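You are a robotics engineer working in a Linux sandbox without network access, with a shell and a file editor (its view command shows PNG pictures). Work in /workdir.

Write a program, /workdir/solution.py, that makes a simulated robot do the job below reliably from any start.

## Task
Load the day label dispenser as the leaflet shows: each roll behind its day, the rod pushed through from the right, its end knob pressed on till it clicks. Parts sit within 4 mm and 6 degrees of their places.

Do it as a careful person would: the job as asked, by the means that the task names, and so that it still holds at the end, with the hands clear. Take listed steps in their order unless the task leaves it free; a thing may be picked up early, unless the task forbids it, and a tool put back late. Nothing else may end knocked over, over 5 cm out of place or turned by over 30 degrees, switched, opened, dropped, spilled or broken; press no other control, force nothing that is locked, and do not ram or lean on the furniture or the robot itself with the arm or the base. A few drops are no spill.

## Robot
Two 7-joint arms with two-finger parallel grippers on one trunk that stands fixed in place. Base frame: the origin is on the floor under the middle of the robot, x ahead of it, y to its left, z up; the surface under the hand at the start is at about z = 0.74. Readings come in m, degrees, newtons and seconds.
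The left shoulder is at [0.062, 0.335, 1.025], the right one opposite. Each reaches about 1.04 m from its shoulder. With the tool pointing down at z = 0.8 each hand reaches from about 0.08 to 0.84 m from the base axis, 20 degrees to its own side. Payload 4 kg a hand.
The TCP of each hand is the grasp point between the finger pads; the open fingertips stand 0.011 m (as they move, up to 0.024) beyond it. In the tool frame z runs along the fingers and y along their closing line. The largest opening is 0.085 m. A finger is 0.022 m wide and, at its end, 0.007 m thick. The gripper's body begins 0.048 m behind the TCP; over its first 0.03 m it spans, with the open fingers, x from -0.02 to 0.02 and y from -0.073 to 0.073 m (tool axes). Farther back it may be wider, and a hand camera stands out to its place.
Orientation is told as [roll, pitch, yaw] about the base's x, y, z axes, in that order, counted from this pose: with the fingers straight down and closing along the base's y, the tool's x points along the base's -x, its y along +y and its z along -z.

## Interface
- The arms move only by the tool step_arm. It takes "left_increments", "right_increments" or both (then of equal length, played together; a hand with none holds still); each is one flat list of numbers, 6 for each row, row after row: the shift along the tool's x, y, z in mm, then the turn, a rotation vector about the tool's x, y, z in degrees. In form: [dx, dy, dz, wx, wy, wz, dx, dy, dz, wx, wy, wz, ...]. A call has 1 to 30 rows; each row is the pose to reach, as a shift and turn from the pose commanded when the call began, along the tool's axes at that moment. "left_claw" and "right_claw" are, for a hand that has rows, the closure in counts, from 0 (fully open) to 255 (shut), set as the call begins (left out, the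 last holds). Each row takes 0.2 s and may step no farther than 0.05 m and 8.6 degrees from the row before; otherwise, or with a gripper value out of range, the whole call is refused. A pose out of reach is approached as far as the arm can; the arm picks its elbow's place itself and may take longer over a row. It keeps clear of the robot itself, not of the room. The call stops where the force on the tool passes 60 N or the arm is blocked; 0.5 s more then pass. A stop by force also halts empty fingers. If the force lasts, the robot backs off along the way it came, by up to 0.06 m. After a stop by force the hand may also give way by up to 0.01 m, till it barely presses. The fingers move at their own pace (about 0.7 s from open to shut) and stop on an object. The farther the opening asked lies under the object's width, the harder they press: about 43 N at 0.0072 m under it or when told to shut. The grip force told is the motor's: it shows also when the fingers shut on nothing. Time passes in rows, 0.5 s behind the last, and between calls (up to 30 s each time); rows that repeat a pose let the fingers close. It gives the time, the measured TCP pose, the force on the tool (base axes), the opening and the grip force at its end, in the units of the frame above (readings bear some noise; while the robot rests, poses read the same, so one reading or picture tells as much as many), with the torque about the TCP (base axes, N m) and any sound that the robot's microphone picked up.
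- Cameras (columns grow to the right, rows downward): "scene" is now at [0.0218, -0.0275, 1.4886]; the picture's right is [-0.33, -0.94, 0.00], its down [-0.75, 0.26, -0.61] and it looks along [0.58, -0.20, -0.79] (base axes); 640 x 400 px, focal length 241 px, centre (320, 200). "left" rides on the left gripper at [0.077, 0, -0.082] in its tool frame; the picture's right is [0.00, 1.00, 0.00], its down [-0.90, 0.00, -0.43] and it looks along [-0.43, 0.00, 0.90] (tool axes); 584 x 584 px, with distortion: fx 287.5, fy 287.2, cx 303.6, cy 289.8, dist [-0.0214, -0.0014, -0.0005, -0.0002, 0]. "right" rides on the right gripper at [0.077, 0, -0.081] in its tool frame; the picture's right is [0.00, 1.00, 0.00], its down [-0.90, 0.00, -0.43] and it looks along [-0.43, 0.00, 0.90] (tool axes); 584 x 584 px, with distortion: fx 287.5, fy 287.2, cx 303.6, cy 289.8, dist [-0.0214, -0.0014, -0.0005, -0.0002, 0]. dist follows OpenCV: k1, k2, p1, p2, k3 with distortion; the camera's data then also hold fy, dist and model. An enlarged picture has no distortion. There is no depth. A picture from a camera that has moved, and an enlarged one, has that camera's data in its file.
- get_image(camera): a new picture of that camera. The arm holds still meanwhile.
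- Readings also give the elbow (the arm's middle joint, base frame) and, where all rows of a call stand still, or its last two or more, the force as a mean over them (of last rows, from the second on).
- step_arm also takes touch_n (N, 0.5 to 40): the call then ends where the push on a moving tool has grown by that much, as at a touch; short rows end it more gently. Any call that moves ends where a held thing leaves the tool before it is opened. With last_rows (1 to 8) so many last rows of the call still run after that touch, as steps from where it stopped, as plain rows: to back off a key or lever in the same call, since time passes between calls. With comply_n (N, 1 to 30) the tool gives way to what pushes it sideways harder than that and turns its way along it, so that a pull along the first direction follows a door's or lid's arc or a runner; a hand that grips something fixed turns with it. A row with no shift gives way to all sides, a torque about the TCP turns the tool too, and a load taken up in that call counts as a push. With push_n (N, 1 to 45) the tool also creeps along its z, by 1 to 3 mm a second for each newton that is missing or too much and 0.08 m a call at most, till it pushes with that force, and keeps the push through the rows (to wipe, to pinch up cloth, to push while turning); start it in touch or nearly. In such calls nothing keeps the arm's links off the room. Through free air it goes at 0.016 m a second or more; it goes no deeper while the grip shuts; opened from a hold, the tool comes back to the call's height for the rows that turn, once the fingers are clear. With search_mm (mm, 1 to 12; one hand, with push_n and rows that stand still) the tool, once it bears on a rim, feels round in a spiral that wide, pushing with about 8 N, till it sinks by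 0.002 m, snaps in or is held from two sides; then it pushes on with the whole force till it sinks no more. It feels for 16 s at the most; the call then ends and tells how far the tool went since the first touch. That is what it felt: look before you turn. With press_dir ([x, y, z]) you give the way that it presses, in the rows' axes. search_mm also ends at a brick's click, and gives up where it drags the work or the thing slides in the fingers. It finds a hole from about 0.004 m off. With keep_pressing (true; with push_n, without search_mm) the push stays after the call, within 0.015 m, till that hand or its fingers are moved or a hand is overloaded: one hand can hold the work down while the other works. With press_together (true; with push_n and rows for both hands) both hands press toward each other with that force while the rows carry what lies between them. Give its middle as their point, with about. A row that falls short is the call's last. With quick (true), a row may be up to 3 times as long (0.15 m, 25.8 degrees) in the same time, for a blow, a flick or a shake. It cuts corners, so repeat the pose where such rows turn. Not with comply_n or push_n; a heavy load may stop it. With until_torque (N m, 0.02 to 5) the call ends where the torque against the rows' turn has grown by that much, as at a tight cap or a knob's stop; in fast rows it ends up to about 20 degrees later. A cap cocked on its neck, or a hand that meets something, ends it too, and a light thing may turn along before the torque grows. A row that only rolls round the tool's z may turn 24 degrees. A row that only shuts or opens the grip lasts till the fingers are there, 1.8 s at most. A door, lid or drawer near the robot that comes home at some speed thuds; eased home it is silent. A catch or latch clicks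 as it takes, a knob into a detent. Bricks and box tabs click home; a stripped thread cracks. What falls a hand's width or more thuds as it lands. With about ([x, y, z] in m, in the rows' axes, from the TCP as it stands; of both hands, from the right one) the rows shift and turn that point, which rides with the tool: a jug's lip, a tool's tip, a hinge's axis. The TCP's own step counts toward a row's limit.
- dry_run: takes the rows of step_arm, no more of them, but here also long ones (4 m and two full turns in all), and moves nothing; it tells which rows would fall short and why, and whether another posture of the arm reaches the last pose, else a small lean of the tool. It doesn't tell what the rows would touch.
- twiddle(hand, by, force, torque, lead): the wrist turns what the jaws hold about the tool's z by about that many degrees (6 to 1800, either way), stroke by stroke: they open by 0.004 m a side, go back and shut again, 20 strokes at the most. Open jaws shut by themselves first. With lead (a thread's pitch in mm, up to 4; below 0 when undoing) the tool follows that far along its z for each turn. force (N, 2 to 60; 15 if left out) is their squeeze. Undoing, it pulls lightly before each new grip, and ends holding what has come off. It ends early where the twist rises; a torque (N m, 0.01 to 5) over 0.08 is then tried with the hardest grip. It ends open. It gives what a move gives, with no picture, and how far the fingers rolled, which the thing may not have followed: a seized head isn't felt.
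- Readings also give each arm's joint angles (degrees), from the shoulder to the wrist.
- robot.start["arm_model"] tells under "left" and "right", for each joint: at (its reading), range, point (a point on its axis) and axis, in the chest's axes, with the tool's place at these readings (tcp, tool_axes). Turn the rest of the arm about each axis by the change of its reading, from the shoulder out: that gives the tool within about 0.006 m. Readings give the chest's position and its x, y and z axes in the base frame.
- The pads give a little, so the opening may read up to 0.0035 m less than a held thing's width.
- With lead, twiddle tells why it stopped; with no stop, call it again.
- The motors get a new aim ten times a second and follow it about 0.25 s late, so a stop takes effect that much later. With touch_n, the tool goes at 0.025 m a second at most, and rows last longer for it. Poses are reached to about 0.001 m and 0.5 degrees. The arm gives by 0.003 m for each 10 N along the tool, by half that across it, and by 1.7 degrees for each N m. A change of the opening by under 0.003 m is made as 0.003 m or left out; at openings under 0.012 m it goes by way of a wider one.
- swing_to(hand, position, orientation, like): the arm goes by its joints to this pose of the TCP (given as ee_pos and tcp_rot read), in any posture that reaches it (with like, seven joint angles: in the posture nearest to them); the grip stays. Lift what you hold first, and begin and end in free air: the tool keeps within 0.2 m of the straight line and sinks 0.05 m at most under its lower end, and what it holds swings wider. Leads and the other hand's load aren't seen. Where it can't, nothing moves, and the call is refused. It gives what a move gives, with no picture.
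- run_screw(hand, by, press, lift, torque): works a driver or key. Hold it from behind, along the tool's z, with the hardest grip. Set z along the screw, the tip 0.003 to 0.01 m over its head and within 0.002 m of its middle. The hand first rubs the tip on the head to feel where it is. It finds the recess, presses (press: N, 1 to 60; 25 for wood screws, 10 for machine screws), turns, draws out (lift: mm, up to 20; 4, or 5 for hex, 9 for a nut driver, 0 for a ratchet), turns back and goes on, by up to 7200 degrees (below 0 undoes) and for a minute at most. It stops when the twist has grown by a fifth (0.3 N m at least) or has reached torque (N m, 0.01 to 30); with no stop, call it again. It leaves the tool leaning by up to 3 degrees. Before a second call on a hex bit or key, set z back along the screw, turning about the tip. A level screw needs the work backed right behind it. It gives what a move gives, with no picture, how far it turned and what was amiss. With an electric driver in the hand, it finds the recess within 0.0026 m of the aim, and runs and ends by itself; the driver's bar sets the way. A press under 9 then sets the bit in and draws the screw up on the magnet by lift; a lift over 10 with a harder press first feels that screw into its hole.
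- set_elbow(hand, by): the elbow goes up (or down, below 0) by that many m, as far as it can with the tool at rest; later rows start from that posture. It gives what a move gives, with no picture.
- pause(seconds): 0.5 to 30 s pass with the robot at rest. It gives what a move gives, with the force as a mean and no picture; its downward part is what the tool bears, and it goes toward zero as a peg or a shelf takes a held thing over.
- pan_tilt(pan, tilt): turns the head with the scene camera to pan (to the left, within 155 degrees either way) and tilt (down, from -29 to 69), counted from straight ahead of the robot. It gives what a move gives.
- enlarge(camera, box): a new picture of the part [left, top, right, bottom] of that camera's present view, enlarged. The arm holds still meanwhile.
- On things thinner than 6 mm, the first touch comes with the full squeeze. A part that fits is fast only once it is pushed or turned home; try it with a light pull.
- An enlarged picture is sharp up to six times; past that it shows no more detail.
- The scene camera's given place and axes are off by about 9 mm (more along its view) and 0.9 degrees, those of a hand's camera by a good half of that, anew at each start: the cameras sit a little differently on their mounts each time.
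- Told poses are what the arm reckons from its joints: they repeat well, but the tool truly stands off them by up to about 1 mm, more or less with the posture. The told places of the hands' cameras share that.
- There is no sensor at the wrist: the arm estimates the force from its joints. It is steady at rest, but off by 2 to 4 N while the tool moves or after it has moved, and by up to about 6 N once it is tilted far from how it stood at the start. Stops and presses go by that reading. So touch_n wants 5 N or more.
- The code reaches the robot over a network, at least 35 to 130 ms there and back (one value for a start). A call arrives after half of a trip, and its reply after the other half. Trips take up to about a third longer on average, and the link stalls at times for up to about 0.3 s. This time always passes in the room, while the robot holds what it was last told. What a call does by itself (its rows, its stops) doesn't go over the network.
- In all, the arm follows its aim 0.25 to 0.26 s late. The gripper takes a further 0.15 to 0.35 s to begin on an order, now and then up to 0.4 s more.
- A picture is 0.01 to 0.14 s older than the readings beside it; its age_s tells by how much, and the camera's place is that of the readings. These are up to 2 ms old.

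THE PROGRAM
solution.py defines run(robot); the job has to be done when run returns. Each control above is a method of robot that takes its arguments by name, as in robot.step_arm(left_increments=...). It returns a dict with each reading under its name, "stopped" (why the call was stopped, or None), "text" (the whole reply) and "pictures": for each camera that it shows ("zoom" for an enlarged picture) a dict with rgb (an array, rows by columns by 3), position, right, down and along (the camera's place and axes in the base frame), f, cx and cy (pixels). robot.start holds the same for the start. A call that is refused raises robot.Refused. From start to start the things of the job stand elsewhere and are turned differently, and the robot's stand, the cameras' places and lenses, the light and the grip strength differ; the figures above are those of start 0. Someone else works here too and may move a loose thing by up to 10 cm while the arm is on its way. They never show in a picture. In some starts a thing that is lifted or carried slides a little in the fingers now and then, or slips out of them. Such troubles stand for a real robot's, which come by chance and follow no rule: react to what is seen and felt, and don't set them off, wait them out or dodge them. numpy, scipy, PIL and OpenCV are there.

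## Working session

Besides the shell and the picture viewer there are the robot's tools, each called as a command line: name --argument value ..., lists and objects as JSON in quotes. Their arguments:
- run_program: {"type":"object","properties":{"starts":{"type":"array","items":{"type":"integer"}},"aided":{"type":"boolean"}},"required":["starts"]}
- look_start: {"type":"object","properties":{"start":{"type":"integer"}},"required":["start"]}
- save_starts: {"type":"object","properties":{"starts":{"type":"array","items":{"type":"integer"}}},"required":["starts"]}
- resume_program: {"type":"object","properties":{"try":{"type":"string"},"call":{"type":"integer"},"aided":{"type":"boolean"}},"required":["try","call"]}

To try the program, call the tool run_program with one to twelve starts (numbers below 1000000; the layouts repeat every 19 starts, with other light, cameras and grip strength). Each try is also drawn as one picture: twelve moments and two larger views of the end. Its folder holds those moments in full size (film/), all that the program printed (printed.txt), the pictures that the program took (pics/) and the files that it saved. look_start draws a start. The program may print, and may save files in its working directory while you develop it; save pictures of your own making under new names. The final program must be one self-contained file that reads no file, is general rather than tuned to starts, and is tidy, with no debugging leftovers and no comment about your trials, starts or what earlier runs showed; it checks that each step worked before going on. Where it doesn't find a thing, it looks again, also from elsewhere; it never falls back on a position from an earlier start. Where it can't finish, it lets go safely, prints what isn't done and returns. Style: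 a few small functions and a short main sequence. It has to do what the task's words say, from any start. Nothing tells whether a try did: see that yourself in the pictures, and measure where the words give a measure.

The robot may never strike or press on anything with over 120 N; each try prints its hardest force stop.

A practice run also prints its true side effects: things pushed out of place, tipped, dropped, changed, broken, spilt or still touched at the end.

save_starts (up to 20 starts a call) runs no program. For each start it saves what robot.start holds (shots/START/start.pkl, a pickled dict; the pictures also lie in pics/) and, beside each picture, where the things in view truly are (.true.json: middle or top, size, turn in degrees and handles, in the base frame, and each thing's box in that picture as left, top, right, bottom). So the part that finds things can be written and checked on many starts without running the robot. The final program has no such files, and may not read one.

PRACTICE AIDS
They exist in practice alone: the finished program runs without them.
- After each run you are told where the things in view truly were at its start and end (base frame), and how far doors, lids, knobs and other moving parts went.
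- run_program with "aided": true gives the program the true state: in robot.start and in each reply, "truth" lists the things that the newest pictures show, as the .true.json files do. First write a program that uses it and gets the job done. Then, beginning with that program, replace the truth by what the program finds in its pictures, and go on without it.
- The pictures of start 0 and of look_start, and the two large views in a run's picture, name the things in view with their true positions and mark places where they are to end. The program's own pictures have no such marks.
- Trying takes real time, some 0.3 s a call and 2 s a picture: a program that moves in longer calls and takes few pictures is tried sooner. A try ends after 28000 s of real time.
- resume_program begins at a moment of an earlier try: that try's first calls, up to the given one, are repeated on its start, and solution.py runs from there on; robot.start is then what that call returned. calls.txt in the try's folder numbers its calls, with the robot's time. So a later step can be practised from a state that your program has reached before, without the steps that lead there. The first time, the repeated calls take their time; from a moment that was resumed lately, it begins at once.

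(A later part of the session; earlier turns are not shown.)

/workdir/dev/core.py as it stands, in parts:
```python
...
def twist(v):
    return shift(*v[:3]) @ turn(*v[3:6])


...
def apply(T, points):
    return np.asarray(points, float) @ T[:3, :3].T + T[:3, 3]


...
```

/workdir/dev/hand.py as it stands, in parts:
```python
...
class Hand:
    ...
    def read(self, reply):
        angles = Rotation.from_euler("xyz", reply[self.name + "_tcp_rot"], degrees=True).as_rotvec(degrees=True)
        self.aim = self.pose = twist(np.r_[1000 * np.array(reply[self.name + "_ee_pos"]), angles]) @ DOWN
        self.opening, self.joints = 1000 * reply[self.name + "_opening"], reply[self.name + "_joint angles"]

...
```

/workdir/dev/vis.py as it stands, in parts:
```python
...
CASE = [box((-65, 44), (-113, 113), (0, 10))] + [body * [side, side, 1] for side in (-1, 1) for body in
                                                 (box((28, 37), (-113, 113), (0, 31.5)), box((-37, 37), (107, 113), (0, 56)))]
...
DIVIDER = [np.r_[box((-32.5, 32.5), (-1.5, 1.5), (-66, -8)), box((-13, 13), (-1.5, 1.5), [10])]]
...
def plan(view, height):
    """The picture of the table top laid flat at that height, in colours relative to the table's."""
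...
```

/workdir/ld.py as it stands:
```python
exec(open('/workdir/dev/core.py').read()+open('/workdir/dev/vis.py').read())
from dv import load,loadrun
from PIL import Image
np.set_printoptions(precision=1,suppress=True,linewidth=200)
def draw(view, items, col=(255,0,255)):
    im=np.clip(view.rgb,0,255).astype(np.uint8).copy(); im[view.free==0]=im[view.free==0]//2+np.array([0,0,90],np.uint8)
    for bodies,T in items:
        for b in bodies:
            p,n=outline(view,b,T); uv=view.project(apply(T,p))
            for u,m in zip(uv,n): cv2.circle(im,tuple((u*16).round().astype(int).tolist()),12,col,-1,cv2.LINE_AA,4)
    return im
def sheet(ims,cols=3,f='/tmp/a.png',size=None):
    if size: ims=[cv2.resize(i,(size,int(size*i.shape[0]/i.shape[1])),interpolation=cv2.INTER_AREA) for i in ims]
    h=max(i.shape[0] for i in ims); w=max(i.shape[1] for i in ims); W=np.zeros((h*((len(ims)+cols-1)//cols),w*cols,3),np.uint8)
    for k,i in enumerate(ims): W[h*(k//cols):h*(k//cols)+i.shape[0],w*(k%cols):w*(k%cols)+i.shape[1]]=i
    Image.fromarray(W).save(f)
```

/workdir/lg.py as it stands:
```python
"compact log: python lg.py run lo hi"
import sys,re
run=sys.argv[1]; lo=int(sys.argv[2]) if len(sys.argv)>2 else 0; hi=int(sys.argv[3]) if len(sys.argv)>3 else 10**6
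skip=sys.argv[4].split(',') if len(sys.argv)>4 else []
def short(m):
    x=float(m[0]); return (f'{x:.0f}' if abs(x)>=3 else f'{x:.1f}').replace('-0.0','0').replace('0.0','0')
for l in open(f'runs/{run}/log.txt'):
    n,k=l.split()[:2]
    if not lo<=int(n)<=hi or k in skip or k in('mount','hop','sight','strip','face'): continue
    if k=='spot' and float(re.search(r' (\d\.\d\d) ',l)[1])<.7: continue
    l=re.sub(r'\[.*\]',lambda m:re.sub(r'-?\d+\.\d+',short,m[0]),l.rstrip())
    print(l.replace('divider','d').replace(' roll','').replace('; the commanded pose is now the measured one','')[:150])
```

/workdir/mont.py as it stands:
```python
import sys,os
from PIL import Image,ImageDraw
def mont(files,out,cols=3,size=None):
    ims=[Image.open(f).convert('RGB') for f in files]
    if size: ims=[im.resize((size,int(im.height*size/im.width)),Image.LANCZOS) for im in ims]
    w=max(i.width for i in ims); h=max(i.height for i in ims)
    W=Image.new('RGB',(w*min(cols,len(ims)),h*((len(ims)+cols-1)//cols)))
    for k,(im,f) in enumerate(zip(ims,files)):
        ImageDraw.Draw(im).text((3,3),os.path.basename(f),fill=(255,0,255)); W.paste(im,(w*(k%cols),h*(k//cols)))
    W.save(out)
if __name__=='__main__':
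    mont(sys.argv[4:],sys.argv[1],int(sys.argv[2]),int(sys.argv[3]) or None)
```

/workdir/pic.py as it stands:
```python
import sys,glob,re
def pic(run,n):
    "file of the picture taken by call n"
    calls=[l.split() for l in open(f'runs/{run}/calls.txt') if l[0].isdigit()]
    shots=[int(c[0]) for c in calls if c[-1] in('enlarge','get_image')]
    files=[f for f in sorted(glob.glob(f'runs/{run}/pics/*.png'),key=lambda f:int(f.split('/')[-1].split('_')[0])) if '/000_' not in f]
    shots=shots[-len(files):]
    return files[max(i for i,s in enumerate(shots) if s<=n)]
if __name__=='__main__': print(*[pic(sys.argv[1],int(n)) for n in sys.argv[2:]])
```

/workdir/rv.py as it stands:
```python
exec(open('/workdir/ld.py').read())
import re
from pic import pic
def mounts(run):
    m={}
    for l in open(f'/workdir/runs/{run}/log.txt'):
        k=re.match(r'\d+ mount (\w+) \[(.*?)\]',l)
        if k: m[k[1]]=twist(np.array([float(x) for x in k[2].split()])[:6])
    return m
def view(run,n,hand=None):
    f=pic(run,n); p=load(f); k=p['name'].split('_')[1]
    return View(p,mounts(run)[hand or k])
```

run_program --starts '[0,1,2,3,4,5]' --aided true

```text
start 0: the program ran to its end; ended at 724 s after 445 calls; force stops 0; side effects: none; picture: runs/027_start0/film.png
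truly, at the start (base frame, m): label dispenser middle [0.562, -0.042, 0.768], turned -94.0 degrees; roll divider middle [0.457, -0.3, 0.786], turned -86.0 degrees; roll divider middle [0.46, -0.342, 0.786], turned -86.0 degrees; roll divider middle [0.463, -0.384, 0.786], turned -86.0 degrees; roll divider middle [0.466, -0.426, 0.786], turned -86.0 degrees; roll divider middle [0.469, -0.468, 0.786], turned -86.0 degrees; roll divider middle [0.472, -0.51, 0.786], turned -86.0 degrees; monday label roll middle [0.412, 0.025, 0.773], turned -88.0 degrees; tuesday label roll middle [0.393, -0.142, 0.773], turned -88.0 degrees; wednesday label roll middle [0.432, 0.192, 0.773], turned -88.0 degrees; thursday label roll middle [0.399, -0.086, 0.773], turned -88.0 degrees; friday label roll middle [0.425, 0.136, 0.773], turned -88.0 degrees; saturday label roll middle [0.406, -0.031, 0.773], turned -88.0 degrees; sunday label roll middle [0.419, 0.08, 0.773], turned -88.0 degrees; dispenser rod middle [0.719, -0.187, 0.767], turned -172.0 degrees; end knob middle [0.676, 0.178, 0.76], turned -26.0 degrees
truly, at the end (base frame, m): label dispenser middle [0.493, -0.04, 0.768], turned -94.0 degrees; roll divider middle [0.508, 0.037, 0.788], turned 86.0 degrees; roll divider middle [0.505, 0.006, 0.788], turned -94.0 degrees; roll divider middle [0.566, -0.041, 0.757], turned -4.0 degrees; roll divider middle [0.466, -0.426, 0.786], turned -86.0 degrees; roll divider middle [0.469, -0.468, 0.786], turned -86.0 degrees; roll divider middle [0.472, -0.51, 0.786], turned -86.0 degrees; monday label roll middle [0.407, 0.025, 0.774], turned 175.0 degrees; tuesday label roll middle [0.392, -0.142, 0.774], turned 175.0 degrees; wednesday label roll middle [0.42, 0.192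, 0.774], turned -5.0 degrees; thursday label roll middle [0.397, -0.087, 0.774], turned 175.0 degrees; friday label roll middle [0.415, 0.137, 0.774], turned -5.0 degrees; saturday label roll middle [0.402, -0.031, 0.774], turned 175.0 degrees; sunday label roll middle [0.411, 0.081, 0.774], turned -5.0 degrees; dispenser rod middle [0.719, -0.187, 0.767], turned -172.0 degrees; end knob middle [0.676, 0.178, 0.76], turned -26.0 degrees
Stopped: the divider 3 can't be picked up. Not in place: divider 3, divider 4, divider 5, divider 6, Monday roll, Tuesday roll, Wednesday roll, Thursday roll, Friday roll, Saturday roll, Sunday roll, rod, knob.

start 1: the program ran to its end; ended at 1149 s after 704 calls; force stops 0; side effects: day knob on the floor; picture: runs/027_start1/film.png
truly, at the start (base frame, m): label dispenser middle [0.65, 0.094, 0.768], turned -101.0 degrees; roll divider middle [0.6, -0.152, 0.786], turned -98.0 degrees; roll divider middle [0.594, -0.194, 0.786], turned -98.0 degrees; roll divider middle [0.588, -0.235, 0.786], turned -98.0 degrees; roll divider middle [0.582, -0.277, 0.786], turned -98.0 degrees; roll divider middle [0.576, -0.319, 0.786], turned -98.0 degrees; roll divider middle [0.571, -0.36, 0.786], turned -98.0 degrees; monday label roll middle [0.513, 0.107, 0.773], turned -88.0 degrees; tuesday label roll middle [0.511, -0.061, 0.773], turned -88.0 degrees; wednesday label roll middle [0.516, 0.275, 0.773], turned -89.0 degrees; thursday label roll middle [0.512, -0.005, 0.773], turned -89.0 degrees; friday label roll middle [0.515, 0.219, 0.773], turned -88.0 degrees; saturday label roll middle [0.513, 0.051, 0.773], turned -88.0 degrees; sunday label roll middle [0.514, 0.163, 0.773], turned -89.0 degrees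; dispenser rod middle [0.724, -0.183, 0.767], turned -158.0 degrees; end knob middle [0.728, 0.311, 0.76], turned -26.0 degrees
truly, at the end (base frame, m): label dispenser middle [0.651, 0.095, 0.768], turned -101.0 degrees; roll divider middle [0.675, 0.169, 0.788], turned 79.0 degrees; roll divider middle [0.67, 0.138, 0.788], turned -101.0 degrees; roll divider middle [0.663, 0.108, 0.788], turned -101.0 degrees; roll divider middle [0.656, 0.078, 0.788], turned -101.0 degrees; roll divider middle [0.651, 0.047, 0.788], turned -101.0 degrees; roll divider middle [0.644, 0.017, 0.788], turned -102.0 degrees; monday label roll middle [0.583, 0.292, 0.752], turned 105.0 degrees; tuesday label roll middle [0.673, 0.154, 0.776], turned 169.0 degrees; wednesday label roll middle [0.581, 0.208, 0.766], turned 171.0 degrees; thursday label roll middle [0.56, 0.048, 0.758], turned -1.0 degrees; friday label roll middle [0.654, 0.062, 0.776], turned -12.0 degrees; saturday label roll middle [0.515, 0.085, 0.765], turned -59.0 degrees; sunday label roll middle [0.643, 0.001, 0.776], turned 168.0 degrees; dispenser rod middle [0.659, 0.087, 0.777], turned -11.0 degrees; end knob middle [0.339, 0.828, 0.012], turned 72.0 degrees
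Stopped: the knob is nowhere to be seen. Not in place: knob.

start 2: the program ran to its end; ended at 398 s after 257 calls; force stops 0; side effects: none; picture: runs/027_start2/film.png
truly, at the start (base frame, m): label dispenser middle [0.608, 0.096, 0.768], turned -93.0 degrees; roll divider middle [0.534, -0.094, 0.786], turned -97.0 degrees; roll divider middle [0.528, -0.136, 0.786], turned -97.0 degrees; roll divider middle [0.523, -0.177, 0.786], turned -97.0 degrees; roll divider middle [0.517, -0.219, 0.786], turned -97.0 degrees; roll divider middle [0.512, -0.261, 0.786], turned -97.0 degrees; roll divider middle [0.506, -0.302, 0.786], turned -97.0 degrees; monday label roll middle [0.463, 0.159, 0.773], turned -87.0 degrees; tuesday label roll middle [0.459, -0.009, 0.773], turned -89.0 degrees; wednesday label roll middle [0.468, 0.327, 0.773], turned -89.0 degrees; thursday label roll middle [0.46, 0.047, 0.773], turned -89.0 degrees; friday label roll middle [0.466, 0.271, 0.773], turned -87.0 degrees; saturday label roll middle [0.462, 0.103, 0.773], turned -87.0 degrees; sunday label roll middle [0.465, 0.215, 0.773], turned -89.0 degrees; dispenser rod middle [0.729, -0.228, 0.767], turned 178.0 degrees; end knob middle [0.754, 0.254, 0.76], turned -6.0 degrees
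truly, at the end (base frame, m): label dispenser middle [0.608, 0.096, 0.768], turned -93.0 degrees; roll divider middle [0.502, 0.021, 0.772], turned 174.0 degrees; roll divider middle [0.528, -0.135, 0.786], turned -98.0 degrees; roll divider middle [0.523, -0.177, 0.786], turned -98.0 degrees; roll divider middle [0.517, -0.219, 0.786], turned -98.0 degrees; roll divider middle [0.512, -0.26, 0.786], turned -98.0 degrees; roll divider middle [0.506, -0.302, 0.786], turned -98.0 degrees; monday label roll middle [0.463, 0.159, 0.773], turned -157.0 degrees; tuesday label roll middle [0.459, -0.005, 0.775], turned -98.0 degrees; wednesday label roll middle [0.468, 0.327, 0.773], turned -157.0 degrees; thursday label roll middle [0.46, 0.049, 0.774], turned -51.0 degrees; friday label roll middle [0.466, 0.271, 0.773], turned -157.0 degrees; saturday label roll middle [0.462, 0.103, 0.773], turned -157.0 degrees; sunday label roll middle [0.465, 0.215, 0.773], turned -157.0 degrees; dispenser rod middle [0.729, -0.228, 0.767], turned 178.0 degrees; end knob middle [0.754, 0.254, 0.76], turned -6.0 degrees
Stopped: the divider 1 is nowhere to be seen. Not in place: divider 1, divider 2, divider 3, divider 4, divider 5, divider 6, Monday roll, Tuesday roll, Wednesday roll, Thursday roll, Friday roll, Saturday roll, Sunday roll, rod, knob.

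start 3: the program ran to its end; ended at 408 s after 243 calls; force stops 0; side effects: none; picture: runs/027_start3/film.png
truly, at the start (base frame, m): label dispenser middle [0.61, 0.026, 0.768], turned -92.0 degrees; roll divider middle [0.515, -0.191, 0.786], turned -96.0 degrees; roll divider middle [0.511, -0.232, 0.786], turned -96.0 degrees; roll divider middle [0.506, -0.274, 0.786], turned -96.0 degrees; roll divider middle [0.502, -0.316, 0.786], turned -96.0 degrees; roll divider middle [0.498, -0.358, 0.786], turned -96.0 degrees; roll divider middle [0.494, -0.4, 0.786], turned -96.0 degrees; monday label roll middle [0.419, 0.07, 0.773], turned -86.0 degrees; tuesday label roll middle [0.444, -0.096, 0.773], turned -86.0 degrees; wednesday label roll middle [0.394, 0.236, 0.773], turned -86.0 degrees; thursday label roll middle [0.436, -0.041, 0.773], turned -86.0 degrees; friday label roll middle [0.402, 0.181, 0.773], turned -86.0 degrees; saturday label roll middle [0.427, 0.014, 0.773], turned -86.0 degrees; sunday label roll middle [0.411, 0.125, 0.773], turned -86.0 degrees; dispenser rod middle [0.638, -0.277, 0.767], turned -171.0 degrees; end knob middle [0.537, 0.19, 0.76], turned -10.0 degrees
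truly, at the end (base frame, m): label dispenser middle [0.609, 0.028, 0.768], turned -99.0 degrees; roll divider middle [0.631, 0.102, 0.788], turned 81.0 degrees; roll divider middle [0.617, 0.064, 0.764], turned -9.0 degrees; roll divider middle [0.506, -0.273, 0.786], turned -96.0 degrees; roll divider middle [0.502, -0.315, 0.786], turned -96.0 degrees; roll divider middle [0.498, -0.357, 0.786], turned -96.0 degrees; roll divider middle [0.494, -0.399, 0.786], turned -96.0 degrees; monday label roll middle [0.419, 0.07, 0.773], turned -86.0 degrees; tuesday label roll middle [0.444, -0.096, 0.773], turned -86.0 degrees; wednesday label roll middle [0.394, 0.236, 0.773], turned -86.0 degrees; thursday label roll middle [0.436, -0.041, 0.773], turned -86.0 degrees; friday label roll middle [0.402, 0.181, 0.773], turned -86.0 degrees; saturday label roll middle [0.427, 0.014, 0.773], turned -86.0 degrees; sunday label roll middle [0.411, 0.125, 0.773], turned -86.0 degrees; dispenser rod middle [0.638, -0.277, 0.767], turned -171.0 degrees; end knob middle [0.537, 0.19, 0.76], turned -10.0 degrees
Stopped: the divider 2 is nowhere to be seen. Not in place: divider 2, divider 3, divider 4, divider 5, divider 6, Monday roll, Tuesday roll, Wednesday roll, Thursday roll, Friday roll, Saturday roll, Sunday roll, rod, knob.

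start 4: the program ran to its end; ended at 802 s after 518 calls; force stops 0; side effects: none; picture: runs/027_start4/film.png
truly, at the start (base frame, m): label dispenser middle [0.649, -0.075, 0.768], turned -95.0 degrees; roll divider middle [0.602, -0.265, 0.786], turned -71.0 degrees; roll divider middle [0.616, -0.305, 0.786], turned -71.0 degrees; roll divider middle [0.63, -0.344, 0.786], turned -71.0 degrees; roll divider middle [0.643, -0.384, 0.786], turned -71.0 degrees; roll divider middle [0.657, -0.424, 0.786], turned -71.0 degrees; roll divider middle [0.671, -0.463, 0.786], turned -71.0 degrees; monday label roll middle [0.49, 0.023, 0.773], turned -88.0 degrees; tuesday label roll middle [0.491, -0.145, 0.773], turned -88.0 degrees; wednesday label roll middle [0.489, 0.191, 0.773], turned -89.0 degrees; thursday label roll middle [0.49, -0.089, 0.773], turned -89.0 degrees; friday label roll middle [0.489, 0.135, 0.773], turned -88.0 degrees; saturday label roll middle [0.49, -0.033, 0.773], turned -88.0 degrees; sunday label roll middle [0.49, 0.079, 0.773], turned -89.0 degrees; dispenser rod middle [0.784, -0.349, 0.767], turned -170.0 degrees; end knob middle [0.617, 0.224, 0.76], turned -27.0 degrees
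truly, at the end (base frame, m): label dispenser middle [0.649, -0.075, 0.768], turned -95.0 degrees; roll divider middle [0.665, 0.003, 0.788], turned -95.0 degrees; roll divider middle [0.662, -0.029, 0.788], turned -95.0 degrees; roll divider middle [0.654, -0.122, 0.788], turned 85.0 degrees; roll divider middle [0.652, -0.152, 0.788], turned -95.0 degrees; monday label roll middle [0.567, -0.019, 0.752], turned -136.0 degrees; tuesday label roll middle [0.555, -0.121, 0.766], turned 172.0 degrees; wednesday label roll middle [0.58, -0.023, 0.776], turned 51.0 degrees; thursday label roll middle [0.66, -0.075, 0.775], turned 169.0 degrees; friday label roll middle [0.656, -0.107, 0.776], turned 174.0 degrees; saturday label roll middle [0.653, -0.137, 0.776], turned -5.0 degrees; sunday label roll middle [0.516, -0.032, 0.764], turned 15.0 degrees; dispenser rod middle [0.686, -0.349, 0.76], turned 175.0 degrees; end knob middle [0.617, 0.224, 0.76], turned -27.0 degrees; divider stand middle [0.636, -0.363, 0.751], turned -71.0 degrees; knob rest middle [0.615, 0.224, 0.745], turned -117.0 degrees
Stopped: the rod is nowhere to be seen. Not in place: rod, knob.

start 5: the program ran to its end; ended at 565 s after 297 calls; force stops 0; side effects: none; picture: runs/027_start5/film.png
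truly, at the start (base frame, m): label dispenser middle [0.589, 0.196, 0.768], turned -87.0 degrees; roll divider middle [0.511, -0.097, 0.786], turned -99.0 degrees; roll divider middle [0.504, -0.138, 0.786], turned -99.0 degrees; roll divider middle [0.497, -0.18, 0.786], turned -99.0 degrees; roll divider middle [0.491, -0.221, 0.786], turned -99.0 degrees; roll divider middle [0.484, -0.263, 0.786], turned -99.0 degrees; roll divider middle [0.478, -0.304, 0.786], turned -99.0 degrees; monday label roll middle [0.417, 0.234, 0.773], turned 0.0 degrees; tuesday label roll middle [0.436, 0.067, 0.773], turned 0.0 degrees; wednesday label roll middle [0.397, 0.401, 0.773], turned 0.0 degrees; thursday label roll middle [0.43, 0.123, 0.773], turned 0.0 degrees; friday label roll middle [0.404, 0.345, 0.773], turned 0.0 degrees; saturday label roll middle [0.423, 0.178, 0.773], turned 0.0 degrees; sunday label roll middle [0.41, 0.289, 0.773], turned 0.0 degrees; dispenser rod middle [0.637, -0.154, 0.767], turned 162.0 degrees; end knob middle [0.563, 0.364, 0.76], turned -35.0 degrees
truly, at the end (base frame, m): label dispenser middle [0.589, 0.196, 0.768], turned -87.0 degrees; roll divider middle [0.594, 0.274, 0.788], turned -87.0 degrees; roll divider middle [0.596, 0.244, 0.788], turned 93.0 degrees; roll divider middle [0.514, 0.085, 0.748], turned -177.0 degrees; roll divider middle [0.491, -0.219, 0.786], turned -99.0 degrees; roll divider middle [0.485, -0.261, 0.786], turned -99.0 degrees; roll divider middle [0.478, -0.302, 0.786], turned -99.0 degrees; monday label roll middle [0.416, 0.234, 0.774], turned -173.0 degrees; tuesday label roll middle [0.436, 0.069, 0.773], turned -177.0 degrees; wednesday label roll middle [0.397, 0.401, 0.773], turned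 -4.0 degrees; thursday label roll middle [0.429, 0.122, 0.774], turned 7.0 degrees; friday label roll middle [0.404, 0.345, 0.774], turned -173.0 degrees; saturday label roll middle [0.423, 0.178, 0.774], turned 6.0 degrees; sunday label roll middle [0.41, 0.289, 0.774], turned -173.0 degrees; dispenser rod middle [0.637, -0.154, 0.767], turned 162.0 degrees; end knob middle [0.563, 0.364, 0.76], turned -35.0 degrees
Stopped: the divider 3 can't be picked up. Not in place: divider 3, divider 4, divider 5, divider 6, Monday roll, Tuesday roll, Wednesday roll, Thursday roll, Friday roll, Saturday roll, Sunday roll, rod, knob.
```

```bash
cd /workdir; for s in 1 4; do echo == $s; python lg.py 027_start$s 0 2000 spot,reach,grip,dividers,hover,held,lower,choose,SOUND,doubt,MOUNTED,pass,drag,dragged,unwind | grep -v "check d . [01].[09]" | cut -c1-110; done
```

```text
== 1
63 DROP d 1 10 13 [664 132 908 -0.4 -0.2 -11]
76 study d 1 0.86 [566 128 744 80 -97 -62]
210 DROP d 6 6 14 [600 -210 909 -0.1 -0.1 -9]
220 study d 6 0.90 [612 -121 746 10 155 86]
275 DROP Monday 3 8 [546 123 868 -0.3 0 -2.6]
277 check Monday 0.91 [-0.6 0.4 0 -2.8 0 0.1]
297 check Tuesday 0.94 [0.5 -1.5 0 -4 0 -0.3]
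308 DROP Wednesday 3 9 [541 250 868 -0.1 0.3 -2.1]
310 check Wednesday 0.79 [-0.5 1.6 0 -1.2 0 0.6]
321 DROP Thursday 12 25 [572 35 867 -0.2 -0.1 -106]
323 check Thursday 0.79 [-0.4 1.6 0 -2.3 0 -0.4]
343 check Friday 0.93 [-0.6 -2.0 0 -3 0 -0.3]
357 study Saturday 0.80 [511 51 774 0.5 119 -1.3]
362 TRUE Saturday off [5 -0.2 13] at [510 51 800] -1.00 90 51.5
365 DROP Saturday 3 26 [505 52 868 2.2 0.8 179]
367 check Saturday 0.84 [-0.9 1.5 0 -2.4 0 -0.4]
387 check Sunday 0.93 [-0.1 -1.2 0 -4 0 -0.5]
403 bush 1.00 [-0.8 0 -0.1 0 0 0]
407 rod [0 0] -0.39
426 DROP knob 1 6 [727 310 817 0 0 -26]
433 study knob 0.54 [602 216 802 112 131 29]
441 study knob 0.66 [603 178 814 9 -18 -113]
449 study knob 0.55 [598 225 830 69 38 -65]
456 study knob 0.46 [583 219 815 -100 -117 -57]
464 study knob 0.55 [605 232 745 6 -158 29]
472 study knob 0.53 [601 226 834 -122 -124 -42]
480 study knob 0.72 [576 211 755 156 -15 -42]
494 study knob 0.58 [573 210 798 64 -56 60]
502 study knob 0.63 [591 181 818 -139 79 70]
510 study knob 0.58 [583 210 798 80 48 -41]
517 study knob 0.65 [573 211 811 -87 105 53]
525 study knob 0.66 [592 214 738 -39 -47 25]
533 study knob 0.54 [591 219 828 -91 -70 81]
541 study knob 0.75 [511 76 740 -51 16 -62]
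553 study knob 0.56 [582 191 840 -79 64 7]
561 study knob 0.63 [587 180 821 46 140 -66]
569 study knob 0.55 [587 215 816 115 111 22]
576 study knob 0.46 [567 210 834 90 99 -60]
584 study knob 0.58 [588 220 743 22 -26 141]
592 study knob 0.48 [596 220 828 67 -32 -6]
601 study knob 0.66 [591 199 759 11 126 -61]
609 study knob 0.55 [585 199 816 -69 -16 -48]
616 study knob 0.50 [588 227 829 -111 -117 -32]
625 study knob 0.73 [547 70 764 104 46 75]
637 study knob 0.60 [586 192 837 9 -39 79]
645 study knob 0.62 [593 179 819 101 -18 56]
653 study knob 0.56 [586 214 814 92 69 -43]
660 study knob 0.60 [574 214 807 -91 -79 -45]
668 study knob 0.56 [586 226 750 -38 17 -96]
676 study knob 0.50 [596 221 832 -7 88 -132]
684 study knob 0.62 [572 192 764 37 -58 105]
692 study knob 0.55 [585 202 809 120 86 -8]
703 study knob 0.59 [509 76 749 -8 -24 -146]
== 4
102 DROP d 3 8 12 [652 -130 907 -0.3 0 0.8]
112 study d 3 0.78 [756 -87 746 -85 83 -50]
159 TRUE d 4 off [-0.5 0 -4] at [644 -347 876] -74.0 0 2.7
161 DROP d 4 3 12 [644 -347 908 -0.2 -0.1 16]
173 study d 4 0.84 [725 -200 747 53 98 106]
226 DROP d 5 3 12 [656 -385 908 -0.2 -0.1 16]
236 study d 5 0.96 [489 -252 741 83 -42 -41]
311 DROP Monday 4 26 [506 22 868 0 0 -165]
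313 check Monday 0.85 [-1.9 0.1 0 -2.6 0 0.1]
325 DROP Tuesday 2 9 [490 -144 868 0 0 0.3]
327 check Tuesday 0.77 [-1.7 -1.3 0 3 0 0.4]
338 DROP Wednesday 22 27 [632 -4 868 0.1 0.1 27]
340 check Wednesday 0.82 [-1.2 -4 0 1.5 0 0.7]
360 check Thursday 0.94 [0.3 1.5 0 4 0 0.2]
380 check Friday 0.99 [0.5 1.7 0 3 0 -0.2]
400 check Saturday 0.94 [-1.8 1.2 0 4 0 1.4]
411 DROP Sunday 10 27 [543 -2.7 867 -0.2 0 120]
413 check Sunday 0.93 [-1.1 -0.7 0 2.3 0 0]
424 DROP rod 3 8 [765 -462 854 0 6 6]
```

```bash
cd /workdir; python mont.py /tmp/a.png 3 400 $(python pic.py 027_start4 313 340 413) $(python pic.py 027_start1 297 343 387)
```

```text
(no output)
```

View /tmp/a.png

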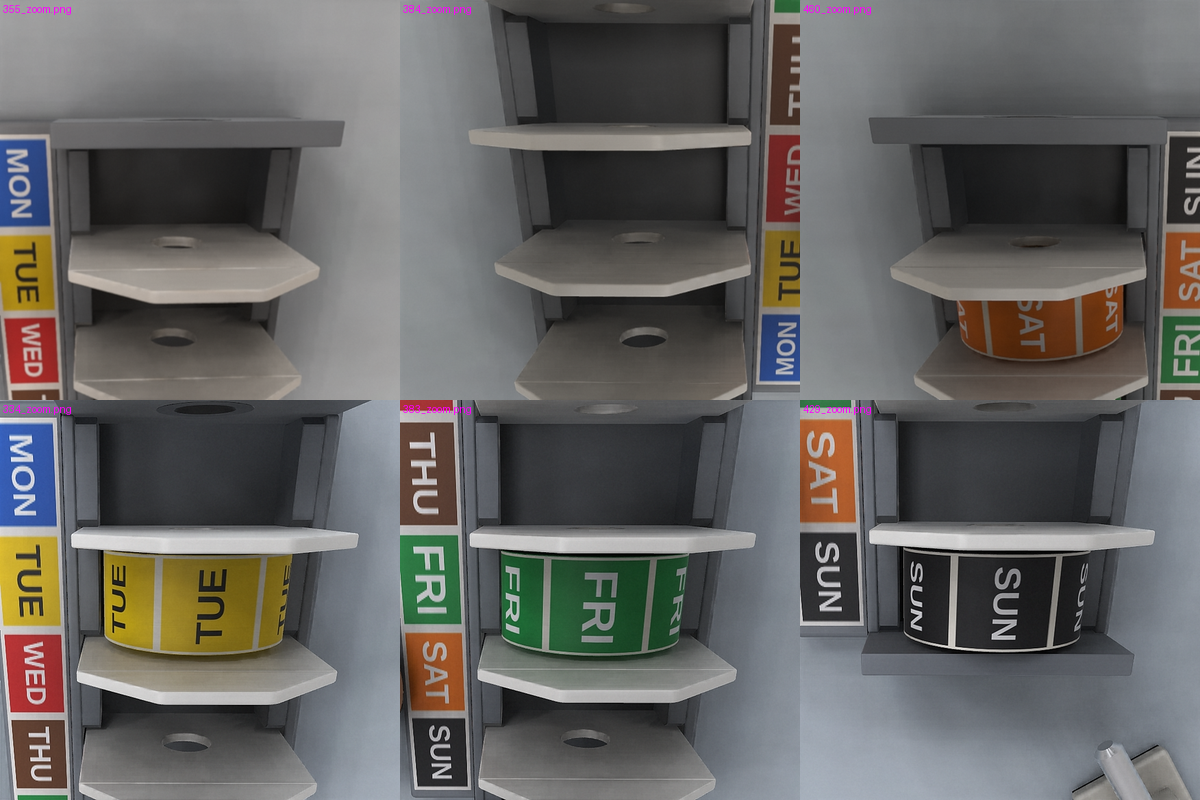

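```bash
cd /workdir; for s in 0 5; do echo == $s; python lg.py 027_start$s 0 2000 spot,reach,dividers,hover,held,lower,doubt,MOUNTED | awk '/DROP d 3/{p=1} p' | cut -c1-110|head -48; done
```

```text
== 0
143 DROP d 3 9 14 [539 -135 908 -0.3 0 -2.1]
145 check d 3 0.20 [-1.9 1.1 24 -0.6 0 1.9]
153 study d 3 0.88 [598 -33 770 58 84 84]
153 choose d 3 True [right 65 141] [598 -33 770 58 84 84]
157 grip 64.8
162 pass 101.9 3 True
165 grip 2.7
176 TRUE d 3 off [8 -0.9 0.9] at [573 -27 839] -95.0 0 2.7
215 unwind left [78 53 46 107 12 -2.6 -65] [-24 0.7 20 0 0.6 -0.4]
218 TRUE d 3 off [6 -0.2 -6] at [482 151 962] -90.0 45 2.7
219 TRUE d 3 off [8 -1.1 0.3] at [581 -28 838] -95.0 0 2.7
220 unwind left [76 48 44 106 31 2.2 -79] [104 -14 42 -0.3 45 0.2]
222 TRUE d 3 off [7 -0.5 -6] at [482 150 962] -90.0 45 2.7
225 TRUE d 3 off [9 -0.8 0.6] at [582 -27 840] -94.0 1 2.7
267 unwind left [78 53 46 106 22 -1.5 -74] [-25 0.6 20 0.3 0.1 -0.1]
269 TRUE d 3 off [6 -0.5 -5] at [482 150 963] -90.0 45 2.7
270 TRUE d 3 off [8 -1.1 1.1] at [582 -28 840] -94.0 1 2.7
271 unwind left [77 48 45 106 30 2.1 -78] [105 -14 41 -0.2 46 -0.1]
273 TRUE d 3 off [7 -0.4 -5] at [482 150 963] -90.0 45 2.7
276 TRUE d 3 off [8 -1.9 0.2] at [581 -29 839] -95.0 1 2.7
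319 unwind left [77 53 45 106 21 -1.6 -72] [-9 -39 34 37 38 36]
321 TRUE d 3 off [7 -0.2 -5] at [483 150 962] -90.0 45 2.7
322 TRUE d 3 off [7 -2.7 -4] at [575 -44 873] -73.0 64 2.7
327 check d 3 0.36 [-4 6 13 -1.8 0 4]
336 study d 3 0.81 [582 -14 763 -17 114 113]
336 choose d 3 True None [582 -14 763 -17 114 113]
338 drag [0.5 0.2 -6 0.1 0.1 0] [-1.0 0 0]
339 dragged [-37 0.8 -0.7 0.4 1.7 0.6]
348 study d 3 0.90 [542 -12 762 -22 115 115]
348 choose d 3 True [right 65 202] [542 -12 762 -22 115 115]
352 grip 58.8
356 drag [0.8 0.7 -4 0.3 -0.2 0.1] [-1.0 0 0]
357 dragged [-37 -0.2 -1.5 0.8 1.5 0.7]
369 study d 3 0.83 [509 -12 763 -18 115 114]
369 choose d 3 True [right 76 155] [509 -12 763 -18 115 114]
370 unwind right [20 46 -20 82 14 56 -46] [0.1 -3 -6 0.9 0 -0.2]
374 choose d 3 True [right 76 168] [509 -12 763 -18 115 114]
380 drag [-1.2 -0.3 -6 -0.4 -0.3 0] [1.0 0 0]
381 dragged [49 0.1 9 -0.4 -0.3 0]
390 study d 3 0.88 [568 -13 756 -87 26 20]
390 choose d 3 True None [568 -13 756 -87 26 20]
392 drag [1.0 -0.3 -8 0.3 -0.2 -0.1] [1.0 -0.3 0]
393 dragged [46 11 12 0.3 -0.3 -0.1]
403 study d 3 0.89 [568 -12 757 -87 26 20]
403 choose d 3 True None [568 -12 757 -87 26 20]
406 drag [1.6 -0.1 -7 0 0.1 -0.1] [1.0 -0.3 0]
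407 dragged [48 12 12 0 -0.1 -0.2]
416 study d 3 0.89 [567 -13 755 -87 26 20]
== 5
141 DROP d 3 8 15 [552 34 908 0 0.1 -2.4]
143 check d 3 0.00 [-4 -2.8 25 1.4 0 3]
151 study d 3 0.86 [530 109 750 -89 -14 -10]
151 choose d 3 True [left 65 148] [530 109 750 -89 -14 -10]
157 drag [0 0.3 -4 0.1 0.1 0.1] [-0.7 0.7 0]
158 dragged [-35 -36 6 0.1 0.1 0.1]
167 study d 3 0.73 [530 110 749 -14 119 120]
167 choose d 3 True [left 65 157] [530 110 749 -14 119 120]
173 drag [0.2 0 -5 -0.1 0 0] [-0.7 0.7 0]
174 dragged [-36 -36 6 -0.1 0 0]
185 study d 3 0.84 [528 111 749 -89 -9 -12]
185 choose d 3 True [left 65 173] [528 111 749 -89 -9 -12]
191 drag [0.2 0.1 -5 0.1 0 0.1] [-0.7 0.7 0]
192 dragged [-36 -36 5 0 0 0.1]
201 study d 3 0.85 [528 112 749 -89 -5 -12]
201 choose d 3 True [left 76 175] [528 112 749 -89 -5 -12]
205 grip 66.7
209 drag [-0.1 -0.4 -4 0.2 -0.1 -0.1] [-0.7 0.7 0]
210 dragged [-36 -36 7 0.1 0 -0.1]
221 study d 3 0.85 [528 109 749 -88 -4 -15]
221 choose d 3 True [left 65 172] [528 109 749 -88 -4 -15]
227 drag [-0.4 -0.5 -4 0.1 -0.1 -0.1] [-0.5 0.9 0]
228 dragged [-26 -44 7 0.1 0 0]
240 study d 3 0.84 [526 109 749 -88 -0.6 -15]
240 choose d 3 True [left 65 176] [526 109 749 -88 -0.6 -15]
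246 drag [-0.6 -0.1 -4 0.1 0.5 -0.1] [-0.5 0.9 0]
247 dragged [-25 -43 7 0 0.2 0]
256 study d 3 0.85 [525 110 750 2.6 115 118]
256 choose d 3 True [left 65 156] [525 110 750 2.6 115 118]
262 drag [0.6 0.1 -3 0 0 0.1] [-0.5 0.9 0]
263 dragged [-24 -43 7 -0.1 0 0.1]
272 study d 3 0.85 [524 110 750 6 114 117]
272 choose d 3 True [left 65 146] [524 110 750 6 114 117]
278 drag [-0.3 -0.1 -2.6 0.1 0 -0.1] [-0.5 0.9 0]
279 dragged [-25 -43 8 -0.2 0.2 0]
288 study d 3 0.82 [522 112 750 8 113 116]
288 choose d 3 True [left 65 162] [522 112 750 8 113 116]
294 drag [-1.2 -0.3 -2.2 0.1 0 0] [-0.5 0.9 0]
295 dragged [-26 -43 7 0.1 0 0]
```

```bash
cd /workdir; awk '$1>=162 && $1<=232' runs/027_start0/log.txt | cut -c1-120 | grep -v "^[0-9]* hop"; awk '$1>=162 && $1<=232 && $2=="hop"{printf "%s ", $NF}' runs/027_start0/log.txt; python mont.py /tmp/a.png 3 400 $(python pic.py 027_start0 172 173 175 177) $(python pic.py 027_start5 150 151)
```

```text
162 pass 101.9 3 True
164 reach divider 3 [-1.16 0.37 0.13 -0.17 -0.09 -0.07]
165 grip 2.7
170 sight left 1.00 [571.6 -42.0 740.0 0.00 0.00 -4.4]
172 strip 0.76 [-0.25 -0.43 0.20 0.00 0.00 -0.21]
173 doubt 0.97 [0.10 -0.05 0.00 -0.21 -0.00 0.00]
175 held divider 3 0.64 2.7 [-7.8 0.02 -0.21 0.00 0.53 0.00]
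176 TRUE divider 3 off [8.5 -0.93 0.90] at [573.0 -27.0 839.0] -95.0 0 2.7
176 held divider 3 0.00 2.7 [8.2 0.00 0.00 -0.00 -0.00 0.00]
215 unwind left [77.8 53.1 45.8 106.9 12.1 -2.6 -64.7] [-24.1 0.70 20.3 0.01 0.63 -0.43]
218 TRUE divider 3 off [6.1 -0.19 -5.7] at [482.0 151.0 962.0] -90.0 45 2.7
219 TRUE divider 3 off [8.4 -1.09 0.29] at [581.0 -28.0 838.0] -95.0 0 2.7
220 strip 0.44 [1.6 -1.48 -0.02 0.00 0.00 -1.39]
220 unwind left [76.2 47.9 43.8 105.7 30.7 2.2 -78.8] [103.5 -14.2 42.3 -0.26 45.4 0.25]
222 TRUE divider 3 off [6.6 -0.46 -6.0] at [482.0 150.0 962.0] -90.0 45 2.7
224 sight left 1.00 [571.4 -42.0 740.4 0.00 0.00 -4.4]
225 TRUE divider 3 off [8.9 -0.85 0.61] at [582.0 -27.0 840.0] -94.0 1 2.7
226 doubt 0.00 [8.5 -0.00 0.00 -0.00 -0.00 -0.00]
228 held divider 3 0.00 2.7 [-8.3 0.02 -0.67 -0.00 0.15 0.00]
229 held divider 3 0.00 2.7 [8.5 -0.00 0.00 -0.00 -0.00 -0.00]
3.9 4.0 3.8 4.1 3.8 3.7 4.1 3.8 3.8 3.8 3.9 3.9 3.5 
```

View /tmp/a.png

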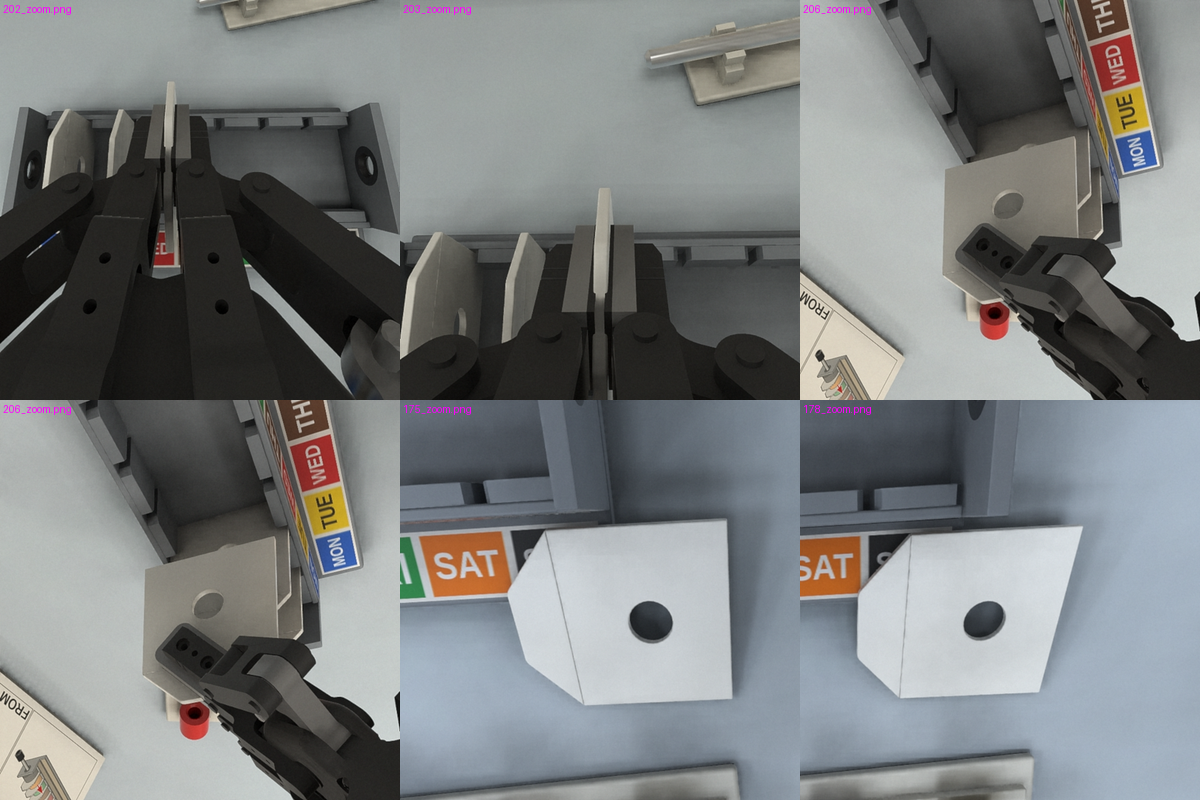

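```bash
cd /workdir; grep -E "reach|STOP" runs/027_start5/log.txt | awk '$1>150' | cut -c1-110; grep -E "^15[01] " runs/027_start5/truth.txt | grep -o "('roll divider', \[0.51[^)]*)" | head -3; cat > t.py <<'EOF'
exec(open('rv.py').read())
v=view('027_start5',147)
p=plan(v,0); d=(p.min(2)<0.55)
im=np.clip(p*170,0,255).astype(np.uint8); im2=im.copy(); im2[d]=(255,0,255)
sheet([cv2.resize(i[40:220,200:420][::-1,::-1],None,fx=2.5,fy=2.5) for i in (im,im2)],2)
EOF
grep -n "" runs/027_start5/calls.txt | sed -n 143,152p | cut -c1-50; python t.py
```

```text
154 reach divider 3 [0.20 -2.1 -14.2 -0.33 -0.00 -0.01]
170 reach divider 3 [0.75 -2.8 -12.4 -0.37 -0.09 0.18]
188 reach divider 3 [0.16 -0.17 -16.2 -0.07 -0.20 0.02]
204 reach divider 3 [0.45 -0.24 0.42 -0.07 -0.07 0.02]
224 reach divider 3 [-0.20 -1.09 -14.0 -0.23 0.14 -0.02]
243 reach divider 3 [0.06 -0.72 -11.4 -0.19 -0.05 0.10]
259 reach divider 3 [1.19 2.7 -15.6 0.38 -0.01 -0.14]
275 reach divider 3 [0.84 4.5 -21.8 -0.11 0.13 -0.07]
291 reach divider 3 [0.10 1.14 -8.4 0.24 -0.11 -0.01]
143:143 276.9 s enlarge
144:144 279.5 s step_arm
145:145 279.7 s get_image
146:146 280.5 s enlarge
147:147 282.2 s enlarge
148:148 285.1 s step_arm
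149:149 285.2 s enlarge
150:150 286.9 s step_arm
151:151 287.0 s enlarge
152:152 292.4 s step_armTraceback (most recent call last):
  File "/workdir/t.py", line 2, in <module>
    v=view('027_start5',147)
  File "<string>", line 12, in view
KeyError: 'zoom'
```

View /tmp/a.png

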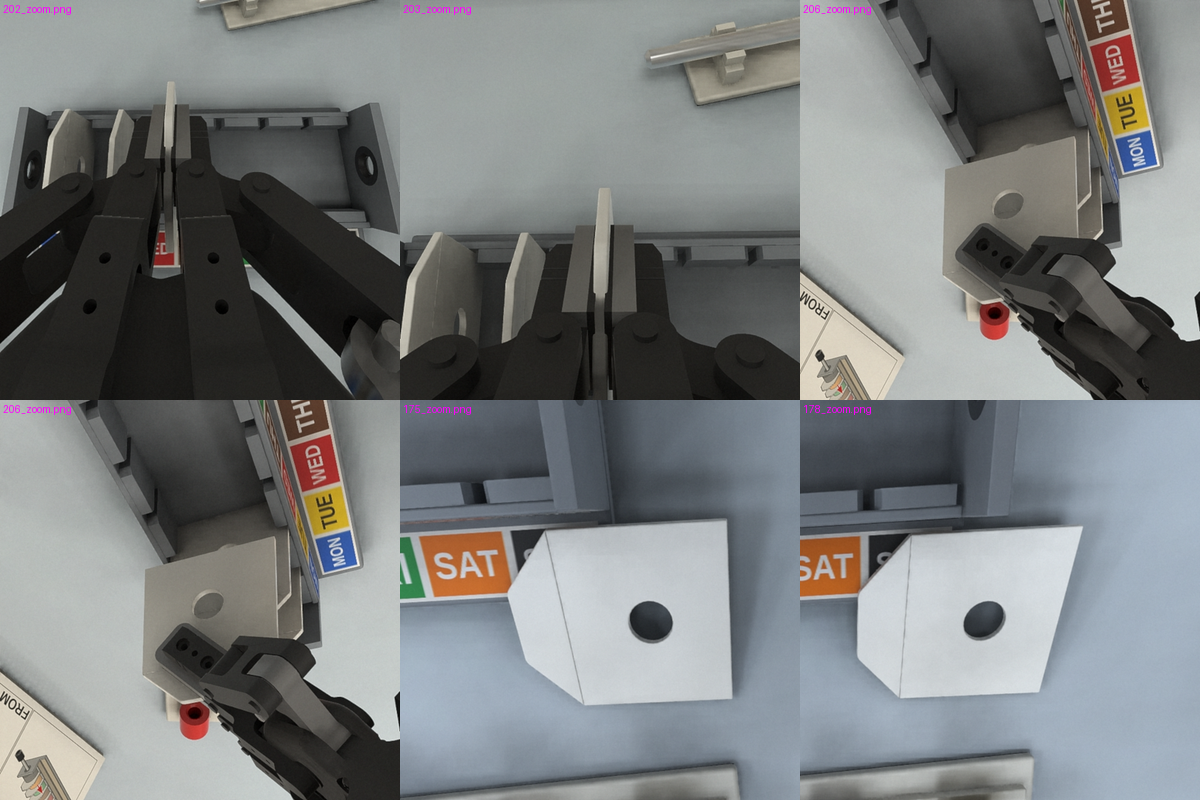

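```bash
cd /workdir; grep -E "^15[01] " runs/027_start5/truth.txt | grep -oE "\('roll divider', \[0.5[0-3][0-9]*, 0.[01][^)]*\)" | head -3; grep "^151 study" runs/027_start5/log.txt; cat > t.py <<'EOF'
exec(open('rv.py').read())
v=view('027_start5',145)
p=plan(v,0); d=(p.min(2)<0.55)
im=np.clip(p*170,0,255).astype(np.uint8); im2=im.copy(); im2[d]=(255,0,255)
T=twist([530,109,750,-89,-14,-10]); print(apply(T,[0,0,-28]),T[:3,1])
a=draw(view('027_start5',151,'left'),[(DIVIDER,T),(CASE,twist([580,196,740,0,0,3]))])
sheet([cv2.resize(i[40:220,230:410][::-1,::-1],None,fx=2.5,fy=2.5) for i in (im,im2)]+[a],3,size=420)
EOF
python t.py; grep sight runs/027_start5/log.txt | tail -1
```

```text
('roll divider', [0.532, 0.08, 0.749], -177.0, 90)
151 study divider 3 0.86 [530.4 108.8 749.5 -88.8 -14.3 -10.0]
[531.3  81.  750. ] [ 0.3  0.  -1. ]
132 sight left 1.00 [599.1 197.3 740.1 0.00 0.00 3.1]
```

View /tmp/a.png

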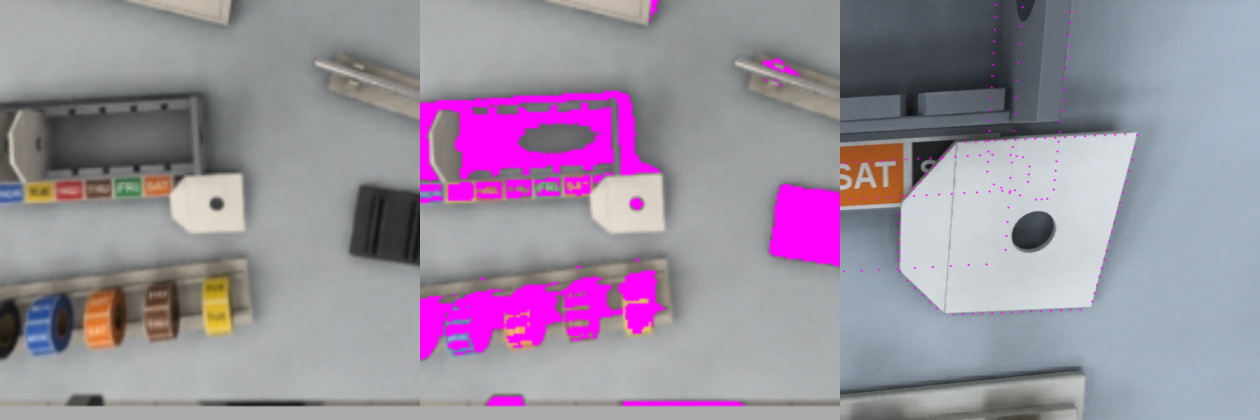

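```bash
cd /workdir; for s in 2 3; do echo == $s; python lg.py 027_start$s 0 2000 reach,dividers,hover,held,lower,doubt,MOUNTED,check | awk '/DROP/{p=1} p' | tail -22| cut -c1-100; done; grep -h -o '"name": "[a-z ]*"' shots/*/pics/*.true.json | sort | uniq -c; grep -h -oE "\('(divider stand|[a-z ]*rack|[a-z ]*rest|[a-z ]*pad)'" runs/027*/truth.txt | sort | uniq -c
```

```text
== 2
71 DROP d 1 3 12 [544 -61 908 0.3 0.1 -7]
78 spot d 1 0.81 [491 32 759 -107 5 55]
84 study d 1 0.81 [491 32 760 -107 5 55]
84 choose d 1 True [right 3 154] [491 32 760 -107 5 55]
88 grip 3.0
89 TRUE d 1 off [4 0.8 0.6] at [511 10 786] -132.0 103 2.7
90 unwind right [0.4 35 -43 131 -26 -29 -43] [27 105 -1.9 23 21 -63]
92 TRUE d 1 off [2.8 2.5 -2.6] at [497 -150 937] -90.0 106 2.7
93 TRUE d 1 off [1.5 -0.3 -4] at [599 27 886] 174.0 61 2.7
94 pass 98.5 3 True
97 grip 2.7
115 TRUE d 1 off [1.9 -0.5 -5] at [625 173 828] 87.0 3 2.7
138 TRUE d 1 off [0.7 -0.3 -8] at [623 173 829] 87.0 3 2.7
154 TRUE d 1 off [-0.8 -6 -5] at [503 4 852] 174.0 58 2.7
172 study d 1 0.00 [509 -282 803 67 -13 4]
249 study d 1 0.00 [631 224 788 -10 -90 -149]
== 3
95 spot d 1 0.92 [747 79 741 82 46 42]
99 study d 1 0.92 [747 78 743 82 44 44]
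99 choose d 1 True [left 65 114] [747 78 743 82 44 44]
103 grip 65.3
108 pass 100.8 3 True
111 grip 3.3
132 choose d 2 False [right 3 5] [510 -232 814 0 0 -6]
139 grip 2.6
143 DROP d 2 9 13 [599 5 906 -0.1 0.2 -8]
149 spot d 2 0.84 [631 94 790 39 85 153]
150 spot d 2 0.72 [828 81 852 29 66 90]
154 study d 2 0.79 [631 93 792 40 85 153]
154 choose d 2 True [left 3 178] [631 93 792 40 85 153]
159 unwind left [-46 70 -67 118 -60 -8 54] [-65 -80 -26 -52 17 -23]
163 drag [1.1 1.3 -11 -0.1 0 0] [1.0 0 0]
164 dragged [50 -0.1 16 0 -0.1 0]
177 study d 2 0.28 [848 88 821 -73 45 -73]
192 study d 2 0.00 [585 70 796 -56 -62 61]
196 spot d 2 0.79 [621 92 769 -83 25 9]
200 study d 2 0.00 [621 92 764 -87 25 10]
232 spot d 2 0.87 [607 133 760 -57 -92 48]
236 study d 2 0.00 [606 131 771 -47 -92 38]
     57 "name": "dispenser rod"
     57 "name": "end knob"
     57 "name": "friday label roll"
     57 "name": "label dispenser"
     57 "name": "monday label roll"
    342 "name": "roll divider"
     57 "name": "saturday label roll"
     57 "name": "sunday label roll"
     57 "name": "thursday label roll"
     57 "name": "tuesday label roll"
     57 "name": "wednesday label roll"
```

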